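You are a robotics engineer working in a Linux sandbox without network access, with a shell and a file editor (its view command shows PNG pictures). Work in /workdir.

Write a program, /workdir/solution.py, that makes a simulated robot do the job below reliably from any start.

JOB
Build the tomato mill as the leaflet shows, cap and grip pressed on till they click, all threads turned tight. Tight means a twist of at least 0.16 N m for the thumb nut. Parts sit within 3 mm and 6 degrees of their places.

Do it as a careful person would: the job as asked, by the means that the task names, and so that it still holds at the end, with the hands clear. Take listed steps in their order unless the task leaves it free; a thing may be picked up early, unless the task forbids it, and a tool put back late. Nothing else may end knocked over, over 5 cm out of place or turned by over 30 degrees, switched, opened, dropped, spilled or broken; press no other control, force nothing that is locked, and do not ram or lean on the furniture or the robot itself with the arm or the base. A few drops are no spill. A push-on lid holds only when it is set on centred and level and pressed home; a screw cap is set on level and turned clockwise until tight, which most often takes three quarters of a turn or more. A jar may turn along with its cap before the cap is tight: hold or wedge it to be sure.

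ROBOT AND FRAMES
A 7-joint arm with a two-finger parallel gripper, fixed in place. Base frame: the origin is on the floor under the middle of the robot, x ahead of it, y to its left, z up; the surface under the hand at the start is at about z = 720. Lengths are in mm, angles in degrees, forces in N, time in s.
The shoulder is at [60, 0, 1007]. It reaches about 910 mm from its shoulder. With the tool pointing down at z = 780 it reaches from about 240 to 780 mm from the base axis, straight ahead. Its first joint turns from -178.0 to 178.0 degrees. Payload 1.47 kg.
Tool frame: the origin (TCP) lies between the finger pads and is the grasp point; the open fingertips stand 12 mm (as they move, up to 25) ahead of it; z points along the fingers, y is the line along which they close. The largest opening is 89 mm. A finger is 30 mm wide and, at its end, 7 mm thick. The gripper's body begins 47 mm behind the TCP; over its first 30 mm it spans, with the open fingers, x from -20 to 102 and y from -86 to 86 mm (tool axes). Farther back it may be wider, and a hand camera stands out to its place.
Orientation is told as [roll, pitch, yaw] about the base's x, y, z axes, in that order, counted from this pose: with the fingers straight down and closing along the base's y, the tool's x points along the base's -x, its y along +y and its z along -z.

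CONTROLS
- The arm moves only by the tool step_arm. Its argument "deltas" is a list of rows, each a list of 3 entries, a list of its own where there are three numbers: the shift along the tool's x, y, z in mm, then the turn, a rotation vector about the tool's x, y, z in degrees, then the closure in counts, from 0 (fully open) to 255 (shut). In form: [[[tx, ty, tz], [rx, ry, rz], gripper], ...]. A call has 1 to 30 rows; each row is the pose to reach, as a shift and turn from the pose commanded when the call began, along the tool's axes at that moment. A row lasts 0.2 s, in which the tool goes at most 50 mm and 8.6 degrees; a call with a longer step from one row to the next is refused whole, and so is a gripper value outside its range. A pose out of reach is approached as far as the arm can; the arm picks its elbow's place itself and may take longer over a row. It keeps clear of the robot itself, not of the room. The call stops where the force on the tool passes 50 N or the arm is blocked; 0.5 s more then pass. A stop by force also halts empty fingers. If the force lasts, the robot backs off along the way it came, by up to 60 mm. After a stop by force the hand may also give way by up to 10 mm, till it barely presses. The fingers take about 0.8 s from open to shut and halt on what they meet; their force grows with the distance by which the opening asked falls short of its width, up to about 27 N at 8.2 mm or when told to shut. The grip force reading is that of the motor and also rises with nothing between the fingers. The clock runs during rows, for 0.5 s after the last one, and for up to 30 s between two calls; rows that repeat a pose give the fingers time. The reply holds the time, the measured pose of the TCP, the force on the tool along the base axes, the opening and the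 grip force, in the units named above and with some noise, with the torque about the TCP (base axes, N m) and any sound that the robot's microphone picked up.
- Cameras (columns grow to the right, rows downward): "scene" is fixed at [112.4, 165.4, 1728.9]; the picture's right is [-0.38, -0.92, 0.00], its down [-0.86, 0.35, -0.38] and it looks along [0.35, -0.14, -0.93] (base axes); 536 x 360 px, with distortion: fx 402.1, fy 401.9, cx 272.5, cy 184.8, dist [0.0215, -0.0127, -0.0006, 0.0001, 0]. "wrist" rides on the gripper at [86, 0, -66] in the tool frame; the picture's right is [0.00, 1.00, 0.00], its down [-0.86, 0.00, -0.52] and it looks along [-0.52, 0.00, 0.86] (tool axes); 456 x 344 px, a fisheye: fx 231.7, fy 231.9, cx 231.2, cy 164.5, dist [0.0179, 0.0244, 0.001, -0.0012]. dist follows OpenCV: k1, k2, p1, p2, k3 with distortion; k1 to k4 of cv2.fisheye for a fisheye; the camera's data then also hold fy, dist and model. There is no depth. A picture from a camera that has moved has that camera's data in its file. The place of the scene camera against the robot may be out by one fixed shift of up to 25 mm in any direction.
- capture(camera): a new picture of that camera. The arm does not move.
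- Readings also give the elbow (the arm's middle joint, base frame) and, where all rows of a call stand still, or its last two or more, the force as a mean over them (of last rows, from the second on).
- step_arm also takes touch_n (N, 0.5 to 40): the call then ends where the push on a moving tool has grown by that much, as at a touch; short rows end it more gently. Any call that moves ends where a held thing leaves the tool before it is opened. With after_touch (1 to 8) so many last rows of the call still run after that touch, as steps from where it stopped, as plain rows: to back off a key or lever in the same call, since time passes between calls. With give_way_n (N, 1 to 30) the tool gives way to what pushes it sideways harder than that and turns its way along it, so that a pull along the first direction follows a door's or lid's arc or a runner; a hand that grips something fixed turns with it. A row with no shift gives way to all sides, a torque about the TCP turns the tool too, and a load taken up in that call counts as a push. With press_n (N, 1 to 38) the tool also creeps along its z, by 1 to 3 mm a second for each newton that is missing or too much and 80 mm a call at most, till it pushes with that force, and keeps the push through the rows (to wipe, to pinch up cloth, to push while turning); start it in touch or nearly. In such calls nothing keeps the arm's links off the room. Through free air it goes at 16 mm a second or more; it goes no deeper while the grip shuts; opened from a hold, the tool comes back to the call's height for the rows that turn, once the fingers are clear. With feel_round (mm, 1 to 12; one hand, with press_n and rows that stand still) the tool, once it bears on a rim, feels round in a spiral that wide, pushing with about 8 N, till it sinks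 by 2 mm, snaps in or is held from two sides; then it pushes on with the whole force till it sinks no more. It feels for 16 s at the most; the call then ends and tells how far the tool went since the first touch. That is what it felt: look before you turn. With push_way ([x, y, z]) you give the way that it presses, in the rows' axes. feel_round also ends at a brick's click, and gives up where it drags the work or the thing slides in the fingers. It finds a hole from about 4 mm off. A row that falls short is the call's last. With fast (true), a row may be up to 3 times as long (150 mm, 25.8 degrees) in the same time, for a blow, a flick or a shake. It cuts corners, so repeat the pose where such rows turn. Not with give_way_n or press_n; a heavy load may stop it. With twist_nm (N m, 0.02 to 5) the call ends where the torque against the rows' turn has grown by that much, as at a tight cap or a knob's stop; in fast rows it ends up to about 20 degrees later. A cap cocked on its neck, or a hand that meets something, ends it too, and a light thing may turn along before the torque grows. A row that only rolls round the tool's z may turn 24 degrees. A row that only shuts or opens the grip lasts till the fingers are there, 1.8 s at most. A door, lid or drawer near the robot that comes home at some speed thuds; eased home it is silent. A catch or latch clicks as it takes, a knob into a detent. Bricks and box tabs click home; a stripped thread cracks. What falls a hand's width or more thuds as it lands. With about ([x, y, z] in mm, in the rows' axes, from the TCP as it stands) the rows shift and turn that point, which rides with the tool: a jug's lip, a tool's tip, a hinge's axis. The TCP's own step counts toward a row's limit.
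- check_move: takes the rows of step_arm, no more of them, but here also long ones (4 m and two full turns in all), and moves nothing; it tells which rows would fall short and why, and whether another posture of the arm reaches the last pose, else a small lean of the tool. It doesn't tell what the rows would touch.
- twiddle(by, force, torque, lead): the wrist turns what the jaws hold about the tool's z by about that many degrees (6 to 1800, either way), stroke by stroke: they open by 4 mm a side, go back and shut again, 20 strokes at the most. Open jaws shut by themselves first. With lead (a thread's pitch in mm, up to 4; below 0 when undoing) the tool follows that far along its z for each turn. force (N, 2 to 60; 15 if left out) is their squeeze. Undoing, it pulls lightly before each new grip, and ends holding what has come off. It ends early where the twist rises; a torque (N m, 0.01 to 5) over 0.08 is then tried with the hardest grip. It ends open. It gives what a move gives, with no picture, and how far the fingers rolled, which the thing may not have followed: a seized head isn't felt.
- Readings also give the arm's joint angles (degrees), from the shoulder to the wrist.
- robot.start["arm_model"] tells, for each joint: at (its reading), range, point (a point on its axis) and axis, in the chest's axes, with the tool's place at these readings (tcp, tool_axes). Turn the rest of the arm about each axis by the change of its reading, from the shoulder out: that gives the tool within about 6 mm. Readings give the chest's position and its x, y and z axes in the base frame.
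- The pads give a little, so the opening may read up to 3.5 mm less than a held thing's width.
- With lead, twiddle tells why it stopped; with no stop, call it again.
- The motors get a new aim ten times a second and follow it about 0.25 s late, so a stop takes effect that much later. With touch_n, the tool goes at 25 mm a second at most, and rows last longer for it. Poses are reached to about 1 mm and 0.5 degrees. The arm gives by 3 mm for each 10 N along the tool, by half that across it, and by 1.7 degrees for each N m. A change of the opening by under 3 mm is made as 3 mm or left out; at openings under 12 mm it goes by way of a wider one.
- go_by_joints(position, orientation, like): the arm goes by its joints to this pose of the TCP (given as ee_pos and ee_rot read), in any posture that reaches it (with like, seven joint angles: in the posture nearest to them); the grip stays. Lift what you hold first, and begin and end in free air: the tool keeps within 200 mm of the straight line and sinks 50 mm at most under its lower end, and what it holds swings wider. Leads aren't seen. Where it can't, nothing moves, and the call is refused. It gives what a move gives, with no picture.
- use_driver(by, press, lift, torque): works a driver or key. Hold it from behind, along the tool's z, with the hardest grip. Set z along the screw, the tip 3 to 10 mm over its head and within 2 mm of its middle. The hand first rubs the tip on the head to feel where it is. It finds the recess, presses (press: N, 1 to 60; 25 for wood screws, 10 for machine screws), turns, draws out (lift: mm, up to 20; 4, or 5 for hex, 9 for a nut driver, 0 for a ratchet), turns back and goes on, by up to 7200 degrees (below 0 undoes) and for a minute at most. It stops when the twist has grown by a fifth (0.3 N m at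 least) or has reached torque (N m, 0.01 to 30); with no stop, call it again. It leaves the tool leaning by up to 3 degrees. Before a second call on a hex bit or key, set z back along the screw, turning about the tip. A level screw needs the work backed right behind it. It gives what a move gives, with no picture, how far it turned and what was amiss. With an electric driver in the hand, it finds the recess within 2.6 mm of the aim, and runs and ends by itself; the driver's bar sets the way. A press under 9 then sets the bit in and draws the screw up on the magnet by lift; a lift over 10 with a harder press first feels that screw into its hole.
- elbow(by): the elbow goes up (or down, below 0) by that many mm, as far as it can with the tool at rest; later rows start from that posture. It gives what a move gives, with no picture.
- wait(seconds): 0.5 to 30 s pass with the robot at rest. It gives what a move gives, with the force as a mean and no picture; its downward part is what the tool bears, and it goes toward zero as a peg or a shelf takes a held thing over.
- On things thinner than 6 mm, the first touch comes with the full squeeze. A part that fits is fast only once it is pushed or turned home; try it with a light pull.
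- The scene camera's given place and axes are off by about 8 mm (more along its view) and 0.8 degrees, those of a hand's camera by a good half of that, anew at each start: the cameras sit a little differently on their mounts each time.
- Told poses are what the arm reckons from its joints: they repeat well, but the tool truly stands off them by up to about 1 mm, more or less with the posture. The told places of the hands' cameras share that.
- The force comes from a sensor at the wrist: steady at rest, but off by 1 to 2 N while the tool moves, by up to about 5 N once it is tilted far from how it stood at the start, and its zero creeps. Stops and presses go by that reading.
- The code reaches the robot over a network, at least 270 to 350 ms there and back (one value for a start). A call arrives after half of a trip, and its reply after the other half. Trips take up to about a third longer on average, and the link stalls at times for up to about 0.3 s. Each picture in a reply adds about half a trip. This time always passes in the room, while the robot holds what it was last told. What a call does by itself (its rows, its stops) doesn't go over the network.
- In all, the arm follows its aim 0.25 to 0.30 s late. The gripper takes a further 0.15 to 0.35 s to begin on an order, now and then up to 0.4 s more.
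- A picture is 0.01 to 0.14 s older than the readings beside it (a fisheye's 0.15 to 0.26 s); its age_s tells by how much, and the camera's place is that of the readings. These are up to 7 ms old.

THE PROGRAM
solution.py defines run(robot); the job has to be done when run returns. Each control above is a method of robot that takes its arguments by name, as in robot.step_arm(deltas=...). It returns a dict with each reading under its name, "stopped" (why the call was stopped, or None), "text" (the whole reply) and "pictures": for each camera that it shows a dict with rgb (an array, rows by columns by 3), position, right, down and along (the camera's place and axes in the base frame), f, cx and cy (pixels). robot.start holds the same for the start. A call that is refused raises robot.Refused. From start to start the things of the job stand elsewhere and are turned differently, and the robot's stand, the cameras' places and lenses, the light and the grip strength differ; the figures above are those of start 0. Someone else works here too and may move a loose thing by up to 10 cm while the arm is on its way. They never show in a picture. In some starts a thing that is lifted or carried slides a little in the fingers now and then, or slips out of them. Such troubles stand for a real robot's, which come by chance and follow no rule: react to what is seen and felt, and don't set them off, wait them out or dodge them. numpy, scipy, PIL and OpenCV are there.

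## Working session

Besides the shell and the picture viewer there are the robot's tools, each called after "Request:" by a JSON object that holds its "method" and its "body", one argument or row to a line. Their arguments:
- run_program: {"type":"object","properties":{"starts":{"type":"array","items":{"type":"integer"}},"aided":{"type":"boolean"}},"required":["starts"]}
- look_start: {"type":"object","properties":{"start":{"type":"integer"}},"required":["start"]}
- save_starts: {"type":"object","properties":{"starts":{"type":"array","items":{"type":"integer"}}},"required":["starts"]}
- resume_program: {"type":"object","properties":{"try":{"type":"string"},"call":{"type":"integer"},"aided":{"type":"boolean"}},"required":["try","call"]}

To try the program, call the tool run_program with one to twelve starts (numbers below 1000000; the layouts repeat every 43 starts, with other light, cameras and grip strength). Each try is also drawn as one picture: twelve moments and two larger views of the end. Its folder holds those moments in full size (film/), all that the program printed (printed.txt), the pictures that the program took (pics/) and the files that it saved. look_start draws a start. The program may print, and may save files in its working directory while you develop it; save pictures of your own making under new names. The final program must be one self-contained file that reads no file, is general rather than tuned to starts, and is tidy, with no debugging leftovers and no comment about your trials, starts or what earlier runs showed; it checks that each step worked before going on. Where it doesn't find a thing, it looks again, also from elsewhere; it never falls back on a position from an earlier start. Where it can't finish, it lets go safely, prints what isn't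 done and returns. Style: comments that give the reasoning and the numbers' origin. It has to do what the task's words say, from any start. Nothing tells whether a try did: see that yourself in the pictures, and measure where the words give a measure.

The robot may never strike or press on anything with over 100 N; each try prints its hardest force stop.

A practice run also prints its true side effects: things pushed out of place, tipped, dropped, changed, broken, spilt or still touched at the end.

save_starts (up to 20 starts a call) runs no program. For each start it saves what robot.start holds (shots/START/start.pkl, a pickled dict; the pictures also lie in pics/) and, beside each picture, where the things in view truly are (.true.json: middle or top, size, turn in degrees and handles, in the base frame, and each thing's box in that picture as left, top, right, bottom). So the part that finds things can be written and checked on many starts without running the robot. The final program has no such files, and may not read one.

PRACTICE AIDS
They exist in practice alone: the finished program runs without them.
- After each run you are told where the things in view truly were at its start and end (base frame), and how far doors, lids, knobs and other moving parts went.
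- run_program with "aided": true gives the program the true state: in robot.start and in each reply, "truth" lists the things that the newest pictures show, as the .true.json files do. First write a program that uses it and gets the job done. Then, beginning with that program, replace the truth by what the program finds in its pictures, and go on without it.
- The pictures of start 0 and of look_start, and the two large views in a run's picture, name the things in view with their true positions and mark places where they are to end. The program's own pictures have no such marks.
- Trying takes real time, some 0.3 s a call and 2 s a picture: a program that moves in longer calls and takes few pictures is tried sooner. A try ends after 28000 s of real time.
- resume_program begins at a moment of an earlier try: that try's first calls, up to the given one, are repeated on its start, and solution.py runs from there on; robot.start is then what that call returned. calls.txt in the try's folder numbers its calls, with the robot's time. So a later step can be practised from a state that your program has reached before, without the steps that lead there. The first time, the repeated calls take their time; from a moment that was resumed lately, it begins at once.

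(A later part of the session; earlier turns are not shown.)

```bash
cd /workdir/dev/src; cat 50_view.py
```

```text
# ---------------------------------------------------------------- pictures

def tint(rgb):
    """log(red/green), log(blue/green) and log brightness: shade moves only the last."""
    r, g, b = np.moveaxis(np.log(rgb.astype(np.float32) + 4), -1, 0)
    return np.stack([r - g, b - g, (r + g + b) / 3], -1)


# Tints against white, as measured on the parts: the palest and the deepest hue,
# the scatter about the line between them, and the least and greatest brightness.
GREEN = (-0.28, -0.09), (-0.60, -0.17), 0.06, -1.8, 0.1
RED = (0.70, 0.05), (1.90, 0.00), 0.16, -2.2, 0.2
STEEL = (-0.03, 0.05), (-0.09, 0.10), 0.04, -0.6, 0.7
COLOURS = {
    'stand': GREEN, 'bar': GREEN, 'hopper': RED, 'cap': RED, 'sieve': STEEL, 'paddle': STEEL, 'crank': STEEL,
    'bowl': ((0.00, -0.03), (0.03, -0.08), 0.03, -0.7, 0.5),
    'bush': ((0.00, 0.00), (0.02, -0.03), 0.04, -0.55, 0.7),
    'weight': ((-0.27, 0.32), (-0.95, 0.70), 0.09, -1.8, 0.3),
    'sleeve': ((0.44, -0.52), (0.85, -1.35), 0.11, -1.9, 0.3),
    'nut': ((0.08, -0.50), (0.26, -1.45), 0.10, -2.1, 0.5),
    'grip': ((0.19, -0.25), (0.26, -0.35), 0.05, -0.62, 0.3),
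    'board': ((-0.08, 0.11), (-0.14, 0.18), 0.04, -1.3, -0.6),
    'leaflet': ((0.00, 0.00), (-0.01, 0.01), 0.08, -0.9, 0.2),
}


def sample(image, uv, how=cv2.INTER_LINEAR):
    grid = np.float32(uv).reshape(len(uv), -1, 2)
    return cv2.remap(image, grid, None, how).reshape(uv.shape[:-1] + image.shape[2:])


class Camera:
    """The wrist camera: its fisheye lens, its place on the hand, and what white looks like to it."""

    def __init__(self, picture, tool):
        self.focal, self.centre = np.array([picture['f'], picture['fy']]), np.array([picture['cx'], picture['cy']])
        self.dist, self.size = np.array(picture['dist'], float), np.array(picture['rgb'].shape[1::-1])
        axes = Rotation.from_matrix(np.array([picture[k] for k in ('right', 'down', 'along')]).T).as_matrix()
        self.mount = tool.inverse() @ Pose(picture['position'], axes)
        self.white = np.zeros(3, np.float32)

    def project(self, local):
        off = np.maximum(np.hypot(local[..., 0], local[..., 1]), 1e-9)
        angle = np.arctan2(off, local[..., 2])
        scale = angle * np.polyval(np.r_[self.dist[::-1], 1], angle ** 2) / off
        return local[..., :2] * scale[..., None] * self.focal + self.centre

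    def frames(self, uv, border=5):
        """Inside the picture? Its corners, beyond 1.1 radians from the middle, are black."""
        return (np.abs(uv - self.size / 2) < self.size / 2 - border).all(-1) & (norm((uv - self.centre) / self.focal) < 1.1)

    def balance(self, views):
        """White is the paper under the work: the brightest pixels, but for those that may be overexposed."""
        tints = np.vstack([view.tint[:200:3, ::3].reshape(-1, 3) for view in views])
        pale = tints[:, 2] - np.abs(tints[:, :2]).max(1)
        low, high = np.percentile(pale, (94, 97))
        self.white = np.median(tints[(pale >= low) & (pale <= high)], axis=0)


class View:
    """A picture, with where the hand was and how far it was open."""

    def __init__(self, camera, rgb, tool, width):
        self.camera, self.tool, self.width = camera, tool, width
        self.load = []      # what the hand held then, once that is known
        self.lab = cv2.cvtColor(np.float32(rgb) / 255, cv2.COLOR_RGB2Lab) * np.float32([2.55, 1.5, 1.5])
        self.tint = tint(cv2.GaussianBlur(np.float32(rgb), (0, 0), 0.7))
        self.likeness = functools.cache(self.likeness)

    @property
    def pose(self):
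        return self.tool @ self.camera.mount

    def project(self, points):
        return self.camera.project(self.pose.local(points))

    def likeness(self, colour):
        """For each pixel, 0 to 1: how well it matches the colour."""
        pale, deep, scatter, darkest, brightest = (np.float32(c) for c in colour)
        t = self.tint - self.camera.white
        hue, span = t[..., :2] - pale, deep - pale
        off = norm(hue - np.clip(hue @ span / (span @ span), 0, 1)[..., None] * span)
        lit = np.minimum(t[..., 2] - darkest, brightest - t[..., 2])
        return np.exp(-0.5 * (off / scatter) ** 2) * np.clip(0.5 + lit / 0.3, 0, 1)

    def blank(self, mask, solids, pose):
        """Set the mask to 0 where these solids are in the picture."""
        eye = pose.local(self.pose.p)
        for solid in solids:
            points = self.pose.local(pose(np.vstack([points for points, _ in solid.edges(eye, 8)])))
            if (ahead := points[:, 2] > 0).any():
                cv2.fillConvexPoly(mask, cv2.convexHull(np.int32(self.camera.project(points[ahead]))), 0)
        return mask

    def free(self):
        """1 where the hand is not in the picture."""
        mask = self.blank(np.ones(self.lab.shape[:2], np.float32), hand_shape(round(self.width)).solids[:-2], self.tool)
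        return cv2.erode(mask, np.ones((9, 9)))

    def unexplained(self, things):
        """1 where the picture shows neither the hand nor a part that is known already."""
        mask = self.free.copy()
        for thing in things + self.load:
            if thing.kind in COUNT:
                self.blank(mask, thing.shape.solids, thing.pose)
        return mask

    def sees(self, thing, local, others):
        """Which of these points of the thing are hidden neither by itself, the hand nor other things?"""
        points, eye = thing.pose(local), self.pose.p
        seen = self.camera.frames(self.project(points))
        starts = points + unit(eye - points)
        screens = [(thing.shape, thing.pose, -0.15), (hand_shape(round(self.width)), self.tool, 0.6)]
        screens += [(t.shape, t.pose, 0.3) for t in others + self.load if t is not thing]
        for shape, pose, margin in screens:
            if seen.any():
                seen[seen] = ~shape.blocks(pose.local(starts[seen]), pose.local(eye), margin)
        return seen

    def outline(self, thing, others):
        """The visible edges of the thing, in its own frame: points some 4 pixels apart, and tangents."""
        step = max(norm(thing.middle - self.pose.p) / 60, thing.shape.radius / 30)
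        points, tangents = thing.shape.edges(thing.pose.local(self.pose.p), step)
        seen = self.sees(thing, points, others)
        points, tangents = points[seen], tangents[seen]
        apart = np.unique(np.round(self.project(thing.pose(points)) / 2.5), axis=0, return_index=True)[1]
        return points[apart], tangents[apart]

    def match(self, thing, outline, reach):
        """Look across each edge point for the picture's edge, up to `reach` pixels off.

        Gives the points, how many pixels each edge lies off, how clear it is (0 to 1),
        and how many pixels a point would go that way per mm of shift.
        """
        points = thing.pose(outline[0])
        uv = self.project(points)
        slopes = np.stack([self.project(points + 0.1 * e) - uv for e in np.eye(3)], -1) / 0.1
        along = unit(np.einsum('nij,nj->ni', slopes, outline[1] @ thing.pose.R.T))
        across = along[:, ::-1] * [1, -1]
        offsets = np.arange(-reach - 2, reach + 2.1, 0.5)
        comb = uv[:, None] + across[:, None] * offsets[:, None]
        profile = sum(sample(self.lab, comb + k * along[:, None], cv2.INTER_CUBIC) for k in (-1, 0, 1)) / 3
        contrast = norm(profile[:, 2:] - profile[:, :-2])
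        before, here, after = contrast[:, 2:-4], contrast[:, 3:-3], contrast[:, 4:-2]
        merit = (here >= before) * (here > after) * np.sqrt(here) * np.exp(-(offsets[4:-4] / reach) ** 2)
        like = sample(self.likeness(COLOURS[thing.kind]), comb)
        merit *= 0.35 + np.maximum(like[:, :-8], like[:, 8:])     # the thing's own edge has its colour beside it
        best = np.arange(len(uv)), merit.argmax(1)
        a, b, c = before[best], here[best], after[best]
        off = offsets[4:-4][best[1]] + np.clip(0.25 * (a - c) / np.minimum(a - 2 * b + c, -1e-6), -0.5, 0.5)
        clear = np.clip((b - 3) / 10, 0, 1) * (merit[best] > 0)
        return points, off, clear, np.einsum('ni,nij->nj', across, slopes)


FLAT = (20, 20, 0.3, 0.2, 0.2, 20)     # how far a thing may be from where it is thought:
FREE = (20, 20, 20, 30, 30, 30)        # mm along x, y, z and degrees about them


def fit(groups, views, others, spread=FREE, reaches=(8, 5, 3, 2, 1.5), axes=None, about=None, calibrate=False):
    """Move each group of things, as one body, till its edges lie on those in the pictures.

    Robust Gauss-Newton, with a search that narrows from round to round. `spread` counts along
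    `axes` and about the point `about`. With `calibrate` the camera's mount is found too.
    """
    axes = np.eye(3) if axes is None else axes
    camera, count = views[0].camera, len(groups)
    stiffness = np.r_[np.tile(1 / np.square(spread), count), np.full(6, 0.01 if calibrate else 1e12)]
    gone, pivots = np.zeros(6 * count + 6), [(g[0].middle if about is None else about).copy() for g in groups]
    members = [(k, thing, view) for k, group in enumerate(groups) for thing in group for view in views]
    for n, reach in enumerate(reaches):
        if n % 2 == 0:
            outlines = [view.outline(thing, others) for _, thing, view in members]
        found = []
        for (k, thing, view), outline in zip(members, outlines):
            if len(outline[0]):
                points, off, clear, slope = view.match(thing, outline, reach)
                J, eye = np.zeros((len(off), len(gone))), view.pose
                J[:, -6:] = -np.c_[slope @ eye.R, np.radians(np.cross(points - eye.p, slope)) @ eye.R]
                J[:, 6 * k:6 * k + 6] = np.c_[slope @ axes, np.radians(np.cross(points - pivots[k], slope)) @ axes]
                found.append((J, off, clear))
        if not found:
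            return
        J, off, clear = (np.concatenate(f) for f in zip(*found))
        move = np.zeros(len(gone))
        for scale in np.geomspace(2 * reach, max(0.8, reach / 2), 6):
            weight = clear / (1 + ((off - J @ move) / scale) ** 2) ** 2
            move = np.linalg.solve((J.T * weight) @ J + np.diag(stiffness), (J.T * weight) @ off - stiffness * gone)
        gone += move
        camera.mount = camera.mount @ Pose(move[-6:-3], turn(move[-3:]))
        for group, pivot, (shift, spin) in zip(groups, pivots, move.reshape(-1, 2, 3) @ axes.T):
            for thing in group:
                thing.pose = thing.pose.turned(turn(spin), pivot).shifted(shift)
            pivot += shift


def edge_agreement(thing, views, others):
    """0 to 1: how well the pictures bear out the thing's edges."""
    marks = [np.zeros(5)]
    for view in views:
        outline = view.outline(thing, others)
        if len(outline[0]):
            _, off, clear, slope = view.match(thing, outline, 3)
            marks.append(clear * np.exp(-0.5 * (off / (0.8 + 0.3 * norm(slope))) ** 2))
    return np.concatenate(marks).mean()


def agreement(thing, views, others):
    """0 to 1: how well the pictures bear out the thing's edges and its colour."""
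    colours = [np.zeros(1)]
    for view in views:
        skin = thing.shape.coat[view.sees(thing, thing.shape.coat, others)]
        if len(skin):
            colours.append(sample(view.likeness(COLOURS[thing.kind]), view.project(thing.pose(skin))))
    return edge_agreement(thing, views, others) * np.sqrt(np.concatenate(colours).mean())


def wrong_end(thing, views):
    """Is the dark mouth of a cap or grip at the end that was taken for the closed one?"""
    ring, doubt = [turn(Z * a)[:, 0] * 6.5 for a in range(0, 360, 30)], 0.0
    for view, (z, side) in itertools.product(views, ((0, -1), (2 * thing.shape.middle[2], 1))):
        facing = side * unit(view.pose.p - thing.pose(Z * z)) @ thing.pose.axis
        if facing > 0.15:
            light = sample(view.tint, view.project(thing.pose(np.vstack([0 * X, ring]) + Z * z)))[:, 2]
            # A mouth is a good 0.4 darker in log brightness than the face round it, a closed end not at all.
            doubt += side * facing * (min(np.median(light[1:]) - light[0], 0.6) - 0.2)
    return doubt > 0


def footprint(thing, cell):
    """A filter for the thing's shape from above: it gives 1 where the colour fills it and no more."""
    skin = thing.pose(thing.shape.skin(cell)) - thing.middle
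    band, size = round((5 + thing.shape.radius / 10) / cell), round(thing.shape.radius / cell)
    inside = np.zeros((2 * (size + band) + 3,) * 2, np.float32)
    if thing.kind == 'leaflet':     # it leans: only its foot is near the table
        skin = skin[skin[:, 2] < skin[:, 2].min() + 50]
    inside[tuple((np.round(skin[:, :2] / cell).astype(int) + len(inside) // 2).T)] = 1
    inside = cv2.morphologyEx(inside, cv2.MORPH_CLOSE, np.ones((3, 3)))
    around = cv2.dilate(inside, cv2.getStructuringElement(cv2.MORPH_ELLIPSE, (2 * band + 1,) * 2)) - inside
    if thing.kind == 'leaflet':
        around[:, round(skin[:, 1].max() / cell) + len(inside) // 2:] = 0
    return inside / inside.sum() - around / around.sum()


def sightings(kind, views, others, centre, radius, count):
    """The likeliest places for a thing: its colour is mapped onto the table and searched for its footprint."""
    shape = SHAPES[kind]
    cell = np.clip(shape.radius / 22, 2, 6)
    side = np.arange(-radius - shape.radius, radius + shape.radius, cell)
    grid = np.stack(np.meshgrid(centre[0] + side, centre[1] + side, [TABLE + SEEN_AT.get(kind, 20)], indexing='ij'), -1)
    grid = grid[:, :, 0]
    total, weights = np.zeros(grid.shape[:2], np.float32), np.full(grid.shape[:2], 1e-6, np.float32)
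    for view in views:
        uv = view.project(grid)
        weight = view.camera.frames(uv) * sample(view.unexplained(others), uv) * (400 / norm(grid - view.pose.p)) ** 8
        total += weight * sample(view.likeness(COLOURS[kind]), uv)
        weights += weight
    colour, poses, answers = total / weights, [], []
    if kind == 'leaflet':       # unlike the plain paper on the table, it is a patchwork of white and print
        share = cv2.GaussianBlur(colour, (0, 0), 1.2)
        colour = 4 * share * (1 - share)
    for lean in RESTS.get(kind, [np.eye(3)]):
        mask = footprint(Thing(kind, Pose(R=lean)), cell)
        for yaw in range(0, PERIOD.get(kind, 1), 6 if shape.radius > 100 else 20):
            spin = cv2.getRotationMatrix2D((len(mask) // 2,) * 2, yaw, 1)
            answers.append(cv2.filter2D(colour, -1, cv2.warpAffine(mask, spin, mask.shape)))
            poses.append(turn(Z * yaw) @ lean)
    answer = np.max(answers, axis=0) * (norm(grid[..., :2] - centre[:2]) < radius)
    for other in others:
        if other.kind not in ('stand', 'board') or other.kind == kind:
            answer[other.shape.box.distance(other.pose.local(grid)) < (15 if other.kind == 'leaflet' else 1)] = 0
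    for _ in range(count):
        at = np.unravel_index(answer.argmax(), answer.shape)
        if answer[at] < 0.12:
            return
        R = poses[np.argmax([a[at] for a in answers])]
        yield rested(kind, R, grid[at], TABLE if kind in ('stand', 'board', 'leaflet') else BOARD), answer[at]
        answer[norm(grid - grid[at]) < 0.9 * shape.radius] = 0


def rested(kind, R, place, floor):
    """A thing turned by R, with its middle over `place` and its lowest point at `floor`."""
    shape = SHAPES[kind]
    return Thing(kind, Pose([*(place - R @ shape.middle)[:2], floor - (shape.skin(4) @ R[2]).min()], R))


def nearest(views, thing, count):
    """The views that show the thing from closest by."""
    shown = [v for v in views if v.camera.frames(uv := v.project(thing.middle[None]), 12)[0] and sample(v.free, uv)[0]]
    return sorted(shown or views, key=lambda v: norm(v.pose.p - thing.middle))[:count]


def postures(thing):
    """Ways in which the thing might be turned where it is."""
    R = thing.pose.R
    yaw = turn(Z * heading(R[:, 2 if thing.kind in SMALL else 0]))
    if thing.kind == 'paddle':
        return [R @ turn(Z * a) for a in range(0, 360, 40)]
    if thing.kind == 'crank':
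        return [R] + [yaw @ turn(Z * a) @ turn(X * b) for a in (0, 180) for b in (0, 90, -90)]
    if thing.kind in SMALL:
        leans = [(0, 0), (0, 180)] + [(a, 90) for a in range(0, 360, 45)] + [(a, 40) for a in range(0, 360, 60)]
        return [R, R @ turn(Y * 180)] + [yaw @ turn(Z * a) @ turn(Y * b) for a, b in leans]
    return [R]


def float_height(thing, others):
    """How far the thing is above the table, the boards or the stand's plate."""
    points = thing.pose(thing.shape.skin(4))
    floor = np.full(len(points), TABLE)
    for other in others:
        if other.kind in ('board', 'stand') and thing.kind not in ('board', 'stand', 'leaflet'):
            floor[(np.abs(other.pose.local(points)[:, :2]) < other.shape.box.half[:2] - 2).all(1)] = BOARD
    return (points[:, 2] - floor).min()


def settle(thing, views, others, rounds, spread=FREE, turns=postures, resting=True):
    """The pose near the thing's that the pictures bear out best, and its agreement with them.

    A fit only finds the nearest match, so it starts from every posture, and in later
    rounds again from the best place so far and from small jolts of the best poses.
    """
    def guess(middle, R):
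        return Thing(thing.kind, Pose(middle - R @ thing.shape.middle, R))

    random, ranked, others = np.random.default_rng(0), [], [t for t in others if t is not thing]
    jolt = np.minimum(np.array(spread) / 3, [3] * 3 + [200 / thing.shape.radius] * 3)
    for _ in range(rounds):
        best = ranked[0][0] if ranked else thing
        guesses = [guess(best.middle, R) for R in turns(best)]
        for (parent, _), _ in itertools.product(ranked[:2], range(3)):
            shift, spin = random.normal(0, jolt).reshape(2, 3)
            guesses.append(guess(parent.middle + shift, turn(spin) @ parent.pose.R))
        for one in guesses:
            fit([[one]], views, others, spread, (9, 6, 4, 3, 2))
            afloat = max(abs(float_height(one, others)) - 3, 0) if resting else 0
            ranked.append((one, agreement(one, views, others) / (1 + afloat / 12)))
        ranked.sort(key=lambda pair: -pair[1])
    return ranked[0]


def identify(kind, views, others, centre, radius):
    """Things of this kind that the pictures may show round `centre`, each with its agreement, the likeliest first."""
    spread = FLAT if kind in ('stand', 'board', 'leaflet') else (20, 20, 10, 10, 10, 30)
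    turns = postures if kind in ('paddle', 'crank', 'grip') else lambda thing: [thing.pose.R]
    found = []
    for thing, answer in sightings(kind, views, others, centre, radius, 6 if kind == 'grip' else 4):
        if found and answer < 0.6 * found[0][2]:
            break
        found.append((*settle(thing, nearest(views, thing, 3), others, 2, spread, turns), answer))
    return [entry[:2] for entry in sorted(found, key=lambda entry: -entry[1] * np.sqrt(entry[2]))]
```

```bash
cd /workdir/dev/src; cat 70_work.py 75_hands.py
```

```text
# ---------------------------------------------------------------- moving and looking

class Worker:
    """The arm and its camera, with what they know of the table."""

    def __init__(self, robot):
        self.robot, self.arm = robot, Arm(robot)
        self.camera = Camera(robot.start['pictures']['wrist'], self.arm.pose)
        self.kinematics = self.arm.kinematics
        self.planner = Planner(self.kinematics)
        self.things, self.mill = [], []     # all that is known to stand on the table; those of it that are built in
        self.held = self.in_hand = None     # the part between the fingers; its pose in the tool frame
        self.span = 0.0                     # the opening read when the fingers closed on it
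        self.area = self.kinematics.shoulder + turn(Z * 30) @ (400 * X), 800    # all that the arm can reach

    def but(self, *things):
        return [t for t in self.things if t not in things]

    def loose(self, *kinds):
        return [t for t in self.but(*self.mill) if t.kind in (kinds or COUNT)]

    def check(self, went):
        if not went:
            raise Trouble(f'a move was stopped ({self.arm.stopped})')

    def clear(self, tool, q, margin):
        """Are the hand, what it holds and the forearm clear of everything?"""
        bodies = [(self.kinematics.forearm(q), 70)]
        if self.held:
            bodies.append(((tool @ self.in_hand)(self.held.shape.skin(5)), margin + 2))
        return room(tool, self.arm.width, self.things) >= margin and all(
            min([points[:, 2].min() - TABLE] + [t.distance(points, gap) for t in self.things]) >= gap for points, gap in bodies)

    def straight(self, a, b, q):
        """Is the straight way from a to b within reach and clear? q are joints near it."""
        for share in np.linspace(0, 1, int(max(norm(b.p - a.p) / 12, twist(a, b) / 6)) + 2)[1:]:
            tool = between(a, b, share)
            q = self.kinematics.inverse(tool, q)
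            if q is None or not self.clear(tool, q, -1.0):
                return False
        return True

    def raised(self, tool, height):
        """The pose lifted to this height, and drawn in or out as far as reach demands; and its joints."""
        tool = tool.shifted(Z * max(height - tool.p[2], 0))
        for _ in range(25):
            if (q := self.kinematics.inverse(tool)) is not None:
                return tool, q
            out = (tool.p - self.kinematics.shoulder) * [1, 1, 0]
            tool = tool.shifted(unit(out) * (-15 if norm(out) > 450 else 15))
        return tool, None

    def go(self, goal):
        """Through free air to the goal: up as far as needed, over by the joints, and down."""
        arm = self.arm
        for height in (0, 800, 840, 880, 920, 960, 1000, 1040, 1080, 1120):
            (a, first), (b, last) = self.raised(arm.aim, height), self.raised(goal, height)
            if first is None or last is None:
                continue
            way = np.linspace(first, last, int(np.abs(last - first) @ [1, 1, 1, 1, 0.5, 0.5, 0.25] / 2) + 2)
            if (all(self.clear(self.kinematics.forward(q)[0], q, 7.0) for q in way)
                    and self.straight(arm.aim, a, first) and self.straight(b, goal, last)):
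                break
        else:
            raise Trouble('no clear way')
        if norm(a.p - arm.aim.p) > 1:
            self.check(arm.line(a))
        # Pieces of up to 60 degrees keep the joints' own way close to the one that was checked.
        pieces = int(np.abs((last - arm.q) * [1, 1, 1, 1, 1, 1, 0.4]).max() / 60) + 1
        for q in np.linspace(arm.q, last, pieces + 1)[1:-1]:
            self.check(arm.by_joints(self.kinematics.forward(q)[0], q))
        self.check(arm.by_joints(b, last))
        if norm(goal.p - b.p) > 1:
            self.check(arm.line(goal))
        if norm(goal.p - arm.pose.p) > 4:
            raise Trouble('the arm fell short')

    def look(self):
        view = View(self.camera, self.robot.capture(camera='wrist')['pictures']['wrist']['rgb'], self.arm.pose, self.arm.width)
        if self.held:
            view.load = [Thing(self.held.kind, view.tool @ self.in_hand)]
        return view

    def look_from(self, tools):
        """A picture from each of these poses, beginning at the nearer end."""
        turns = [np.abs(self.kinematics.inverse(tool) - self.arm.q).max() for tool in (tools[0], tools[-1])]
        views = []
        for tool in tools[::-1] if turns[1] < turns[0] else tools:
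            self.go(tool)
            views.append(self.look())
        return views

    def look_at(self, thing, count=2):
        distance = 55 + 0.7 * thing.shape.radius
        return self.look_from(self.planner.viewpoints(self.camera, thing, distance, self.but(thing), count))

    def sweep(self, radius, height):
        """Five looks down on the table from an arc round the shoulder; the hand leans out of the picture."""
        tools = []
        for azimuth in np.linspace(-40, 100, 5):
            outward = turn(Z * azimuth)
            tool = Pose(R=outward @ turn(-Y * 33) @ turn(Z * 180) @ DOWN)
            eye = self.kinematics.shoulder * [1, 1, 0] + outward[:, 0] * radius + Z * height
            tool, q = self.raised(tool.shifted(eye - tool(self.camera.mount.p)), 0)
            if q is not None and self.clear(tool, q, 10):
                tools.append(tool)
        return self.look_from(tools) if tools else []

    def survey(self):
        """Find the stand, calibrate the camera on it, and find everything else."""
        self.check(self.arm.line(self.arm.pose.shifted(Z * max(1060 - self.arm.pose.p[2], 0))))
        mount = self.camera.mount
        for arc in ARCS[:1] * 2 + ARCS[2:]:
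            views = self.sweep(*arc)
            self.camera.balance(views)
            for stand, _ in identify('stand', views, [], *self.area)[:1]:
                self.things = [stand]
                close = self.look_at(stand, 3)
                fit([[stand]], close + nearest(views, stand, 2), [], FLAT, (20, 14, 10, 7, 5, 3, 2, 1.5, 1.5), calibrate=True)
                if min(agreement(stand, [view], []) for view in close) > SURE:
                    self.stand, self.mill = stand, [stand]
                    for kind in ('board', 'board', 'leaflet'):
                        self.things += [thing for thing, _ in identify(kind, views + close, self.things, *self.area)[:1]]
                    return self.take_stock(views + close)
                self.camera.mount = mount
        raise Trouble('the stand is not to be found')

    def take_stock(self, views, mirages=()):
        """Forget loose parts that these pictures do not bear out, and add those that are missing."""
        for thing in self.loose():
            if agreement(thing, nearest(views, thing, 2), self.things) < 0.1:
                self.things.remove(thing)
        for kind, count in COUNT.items():
            for _ in range(count - sum(t.kind == kind for t in self.things + [self.held] if t)):
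                found = [thing for thing, score in identify(kind, views, self.things, *self.area) if score > 0.15
                         and not any(m.kind == kind and norm(m.middle - thing.middle) < 15 for m in mirages)]
                self.things += found[:1]

    def find(self, kind):
        """A loose part of this kind, seen from close by just now, with those pictures."""
        mirages = []
        for arc in [None] + ARCS + ARCS[:1]:
            if arc:
                self.take_stock(self.sweep(*arc), mirages)
            for thing in sorted(self.loose(kind), key=lambda t: t.pose.tilt):
                if views := self.locate(thing):
                    return thing, views
                self.things.remove(thing)
                mirages.append(thing)
        raise Trouble(f'the {kind} is not to be found')

    def locate(self, thing):
        """Two close looks tell how a loose part lies; None if it is not there, nor moved to a place nearby."""
        for _ in range(3):
            views, others = self.look_at(thing), self.but(thing)
            best, score = settle(thing, views, others, 3)
            if score > SURE and min(agreement(best, [view], others) for view in views) > SURE / 2:
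                thing.pose = best.pose
                self.rest(thing, views)
                self.see_neighbours(thing, views)
                return views
            found = identify(thing.kind, views[-1:], others, thing.middle, 130)
            if not found or found[0][1] < SURE:
                return None
            thing.pose = found[0][0].pose
        return None

    def see_neighbours(self, thing, views):
        """The fingers have to get in between the part and those next to it."""
        for other in self.loose():
            if other is not thing and other.distance(thing.pose(thing.shape.skin(8))) < 45:
                best, score = settle(other, views, self.but(other), 2)
                if score > SURE:
                    other.pose = best.pose
                    self.rest(other, views)

    def rest(self, thing, views):
        """Put right what edges tell badly: which end is which, and whether the part stands quite upright."""
        others = self.but(thing)
        if thing.pose.axis[2] < 0 if thing.kind in REVERSIBLE else thing.kind in ('cap', 'grip') and wrong_end(thing, views):
            thing.turn_over()
            fit([[thing]], views, others, FREE, (3, 2, 1.5))
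        before, score = thing.pose, agreement(thing, views, others)
        if before.tilt < (20 if thing.kind == 'crank' else 6):
            thing.pose = before.turned(swing(before.axis, Z), thing.middle)
            fit([[thing]], views, others, (5, 5, 5, 0.01, 0.01, 5), (3, 2, 1.5))
            if agreement(thing, views, others) < score - 0.06:
                thing.pose = before

    def resting(self, thing):
        """The thing's pose with its height taken from what it lies on, which is surer than pictures."""
        afloat = float_height(thing, self.things)
        return thing.pose.shifted(-Z * afloat * (abs(afloat) < 5))


# Radius and height of the camera's arcs: over the work, over the far side, and over the near side.
ARCS = [(470, 1150), (640, 1100), (300, 1100)]
SURE = 0.3      # from close by a real part agrees by 0.4 to 0.85, something like it by 0.25 at most


# ---------------------------------------------------------------- taking and setting down

class Handler(Worker):
    """Takes parts up, keeps an eye on them in the hand, and sets them down."""

    def take(self, thing, views, plan):
        arm, planned = self.arm, self.resting(thing)
        self.planner.failed.append(plan.pick)
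        arm.jaws(plan.opening)
        self.go(backed(plan.pick, STAND_OFF))
        view = self.look()
        fit([[thing]], views + [view], self.things, (3, 3, 3, 0.01, 0.01, 0.01 if thing.kind in SMALL else 3), (4, 2, 1.5))
        if agreement(thing, [view], self.things) < SURE / 2:
            self.planner.failed.pop()
            raise Trouble(f'the {thing.kind} has been moved')
        pick = self.resting(thing) @ planned.inverse() @ plan.pick
        self.check(arm.line(backed(pick, 30)))
        if not arm.line(pick, 2.5, touch_n=5) and norm(arm.pose.p - pick.p) > 2.5:
            raise Trouble(f'the fingers met something on their way to the {thing.kind}')
        arm.jaws(0)
        if not max(plan.hold.width - 4.5, 1) < arm.width < plan.hold.width + 3:
            arm.jaws(plan.opening)
            raise Trouble(f'the fingers did not close on the {thing.kind}')
        self.planner.failed.pop()
        # The pads centre the part between them; a round wall they centre along their width too.
        missed = arm.pose.local(pick.p) * [thing.kind not in ('bowl', 'hopper'), 0, 1]
        self.held, self.in_hand, self.span = thing, plan.hold.tool.inverse().shifted(missed), arm.width
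        self.things.remove(thing)
        if thing.kind == 'paddle' and planned.tilt < 3:     # it stood on a peg, which is as grey as the board
            self.things.append(Thing('peg', planned))
        self.check(arm.line(arm.aim.shifted(Z * LIFT), 10))

    def see_in_hand(self):
        """A picture, which also tells how the part sits between the fingers now.

        One picture cannot tell nearer from higher. Unless the part has clearly slid, its place
        across the pads is known better from how it was taken, and only its height is put right.
        """
        if self.arm.width < max(self.span - 4.5, 1):
            raise Trouble(f'the {self.held.kind} has slipped out')
        view = self.look()
        (seen,), view.load = view.load, []
        closing, pinch = view.tool.R[:, 1], view.tool(Z * 15)
        axes = np.array([unit(np.cross(closing, Z)), unit(closing * [1, 1, 0]), Z]).T

        def tried(spread, drop=0, pitch=0):
            one = Thing(seen.kind, seen.pose.turned(turn(closing * pitch), pinch).shifted(-Z * drop))
            fit([[one]], [view], self.things, spread, (8, 6, 4, 3, 2, 1.5), axes, pinch)
            return edge_agreement(one, [view], self.things), one

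        sag = 0.02 if seen.kind in SMALL + ('sieve',) else 1.5    # only a large part shows a small lean
        firm = tried((0.05, 2, 3, sag, sag, 0.02))
        slid = max((tried((4, 2, 6, sag, 15, 0.02), drop, pitch) for drop in (0, 7) for pitch in (0, -12, 12, -30, 30)),
                   key=lambda pair: pair[0])
        score, seen = slid if slid[0] > firm[0] + 0.12 else firm
        self.in_hand, view.load = view.tool.inverse() @ seen.pose, [seen]
        if score < SURE / 2:
            raise Trouble(f'the {seen.kind} is not to be made out in the hand')
        return view

    def let_go(self):
        """Open the fingers and draw them back; the part is then one of the things on the table."""
        arm, thing = self.arm, self.held
        thing.pose, self.held = arm.pose @ self.in_hand, None
        self.things.append(thing)
        arm.jaws(max(self.span + 9, 14))
        self.check(arm.line(backed(arm.aim, 20), 5))
        self.check(arm.line(backed(arm.aim, STAND_OFF - 20)))

    def spots(self, thing, lying=False, gap=0.0):
        """Poses for a part at the best free place on a board: near it, in easy reach and away from the edges."""
        def cost(place):
            free = min(t.distance(place[None] + 15 * Z, 200) for t in self.but(thing, *boards)) - thing.shape.radius
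            far = abs(norm((place - self.kinematics.shoulder)[:2]) - 480)
            return 8 * max(45 - free, 0) + max(110 - free, 0) + max(far - 90, 0) + norm(place - thing.middle) / 8

        boards = [t for t in self.things if t.kind == 'board']
        places = [board.pose((x, y, 10)) for board in boards for x in range(-75, 76, 25) for y in range(-100, 101, 25)]
        leans = [turn(Y * 90), turn(-Y * 90), turn(X * 90), turn(-X * 90)] if lying else [np.eye(3)]
        return [rested(thing.kind, turn(Z * yaw) @ lean, place, BOARD + gap).pose
                for place in sorted(places, key=cost)[:1] for lean in leans for yaw in range(0, 360, 20)]

    def set_down(self, goal):
        """Set the part in the hand on a board; it may drop the last few millimetres if the fingers are in the way."""
        self.go((goal @ self.in_hand.inverse()).shifted(Z * HOVER))
        self.see_in_hand()
        tool = goal @ self.in_hand.inverse()
        self.check(self.arm.line(tool.shifted(Z * 15)))
        self.arm.line(tool.shifted(-Z * 1.5), 1.2, touch_n=3)
        self.let_go()

    def put_aside(self):
        """Get rid of the part in the hand, however it sits there: upright if that can be done."""
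        hold, level = self.in_hand.inverse(), DOWN @ self.in_hand.R
        for lying, gap in itertools.product((False, True), (0, 5)):
            goals = self.spots(self.held, lying, gap)
            if goal := self.planner.best(hold, self.span, self.span + 8, goals, HOVER, self.things):
                return self.set_down(goal)
        place = goals[0](self.held.shape.middle) if goals else self.arm.pose.p
        goals = [rested(self.held.kind, turn(Z * yaw) @ level, place, BOARD + gap).pose
                 for gap in (0, 5, 12) for yaw in range(0, 360, 30)]
        if goal := self.planner.best(hold, self.span, self.span + 8, goals, HOVER, self.things):
            return self.set_down(goal)
        raise Trouble(f'no place for the {self.held.kind}')

    def rearrange(self, thing, views):
        """Move a part that cannot be taken as needed to a free place: upright, or else on its side. Could it be moved?"""
        placed, others = Thing(thing.kind, self.resting(thing)), self.but(thing)
        for lying, starts, gap in itertools.product((False, True), (alike(thing.kind, placed.pose), roughly(placed)), (0, 4)):
            if lying and thing.pose.tilt < 100:
                break
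            if plan := self.planner.plan(holds(thing.kind), thing.kind, starts, self.spots(thing, lying, gap), HOVER, others):
                self.take(thing, views, plan)
                self.set_down(plan.goal)
                return True
        return False

    def withdraw(self):
        """After trouble: back out of whatever the hand is in. A part that has slipped out is lost for now."""
        arm = self.arm
        arm.wait(0.5)
        if self.held and arm.width < max(self.span - 4.5, 1):
            self.held = None
        for _ in range(8):
            if self.clear(arm.aim, arm.q, 7):
                break
            arm.line(arm.aim.shifted(Z * 20) if self.held else backed(arm.aim, 20), 2.5, touch_n=12)


HOVER = 28.0    # a part waits this far above where it first touches, so that the camera sees both
```

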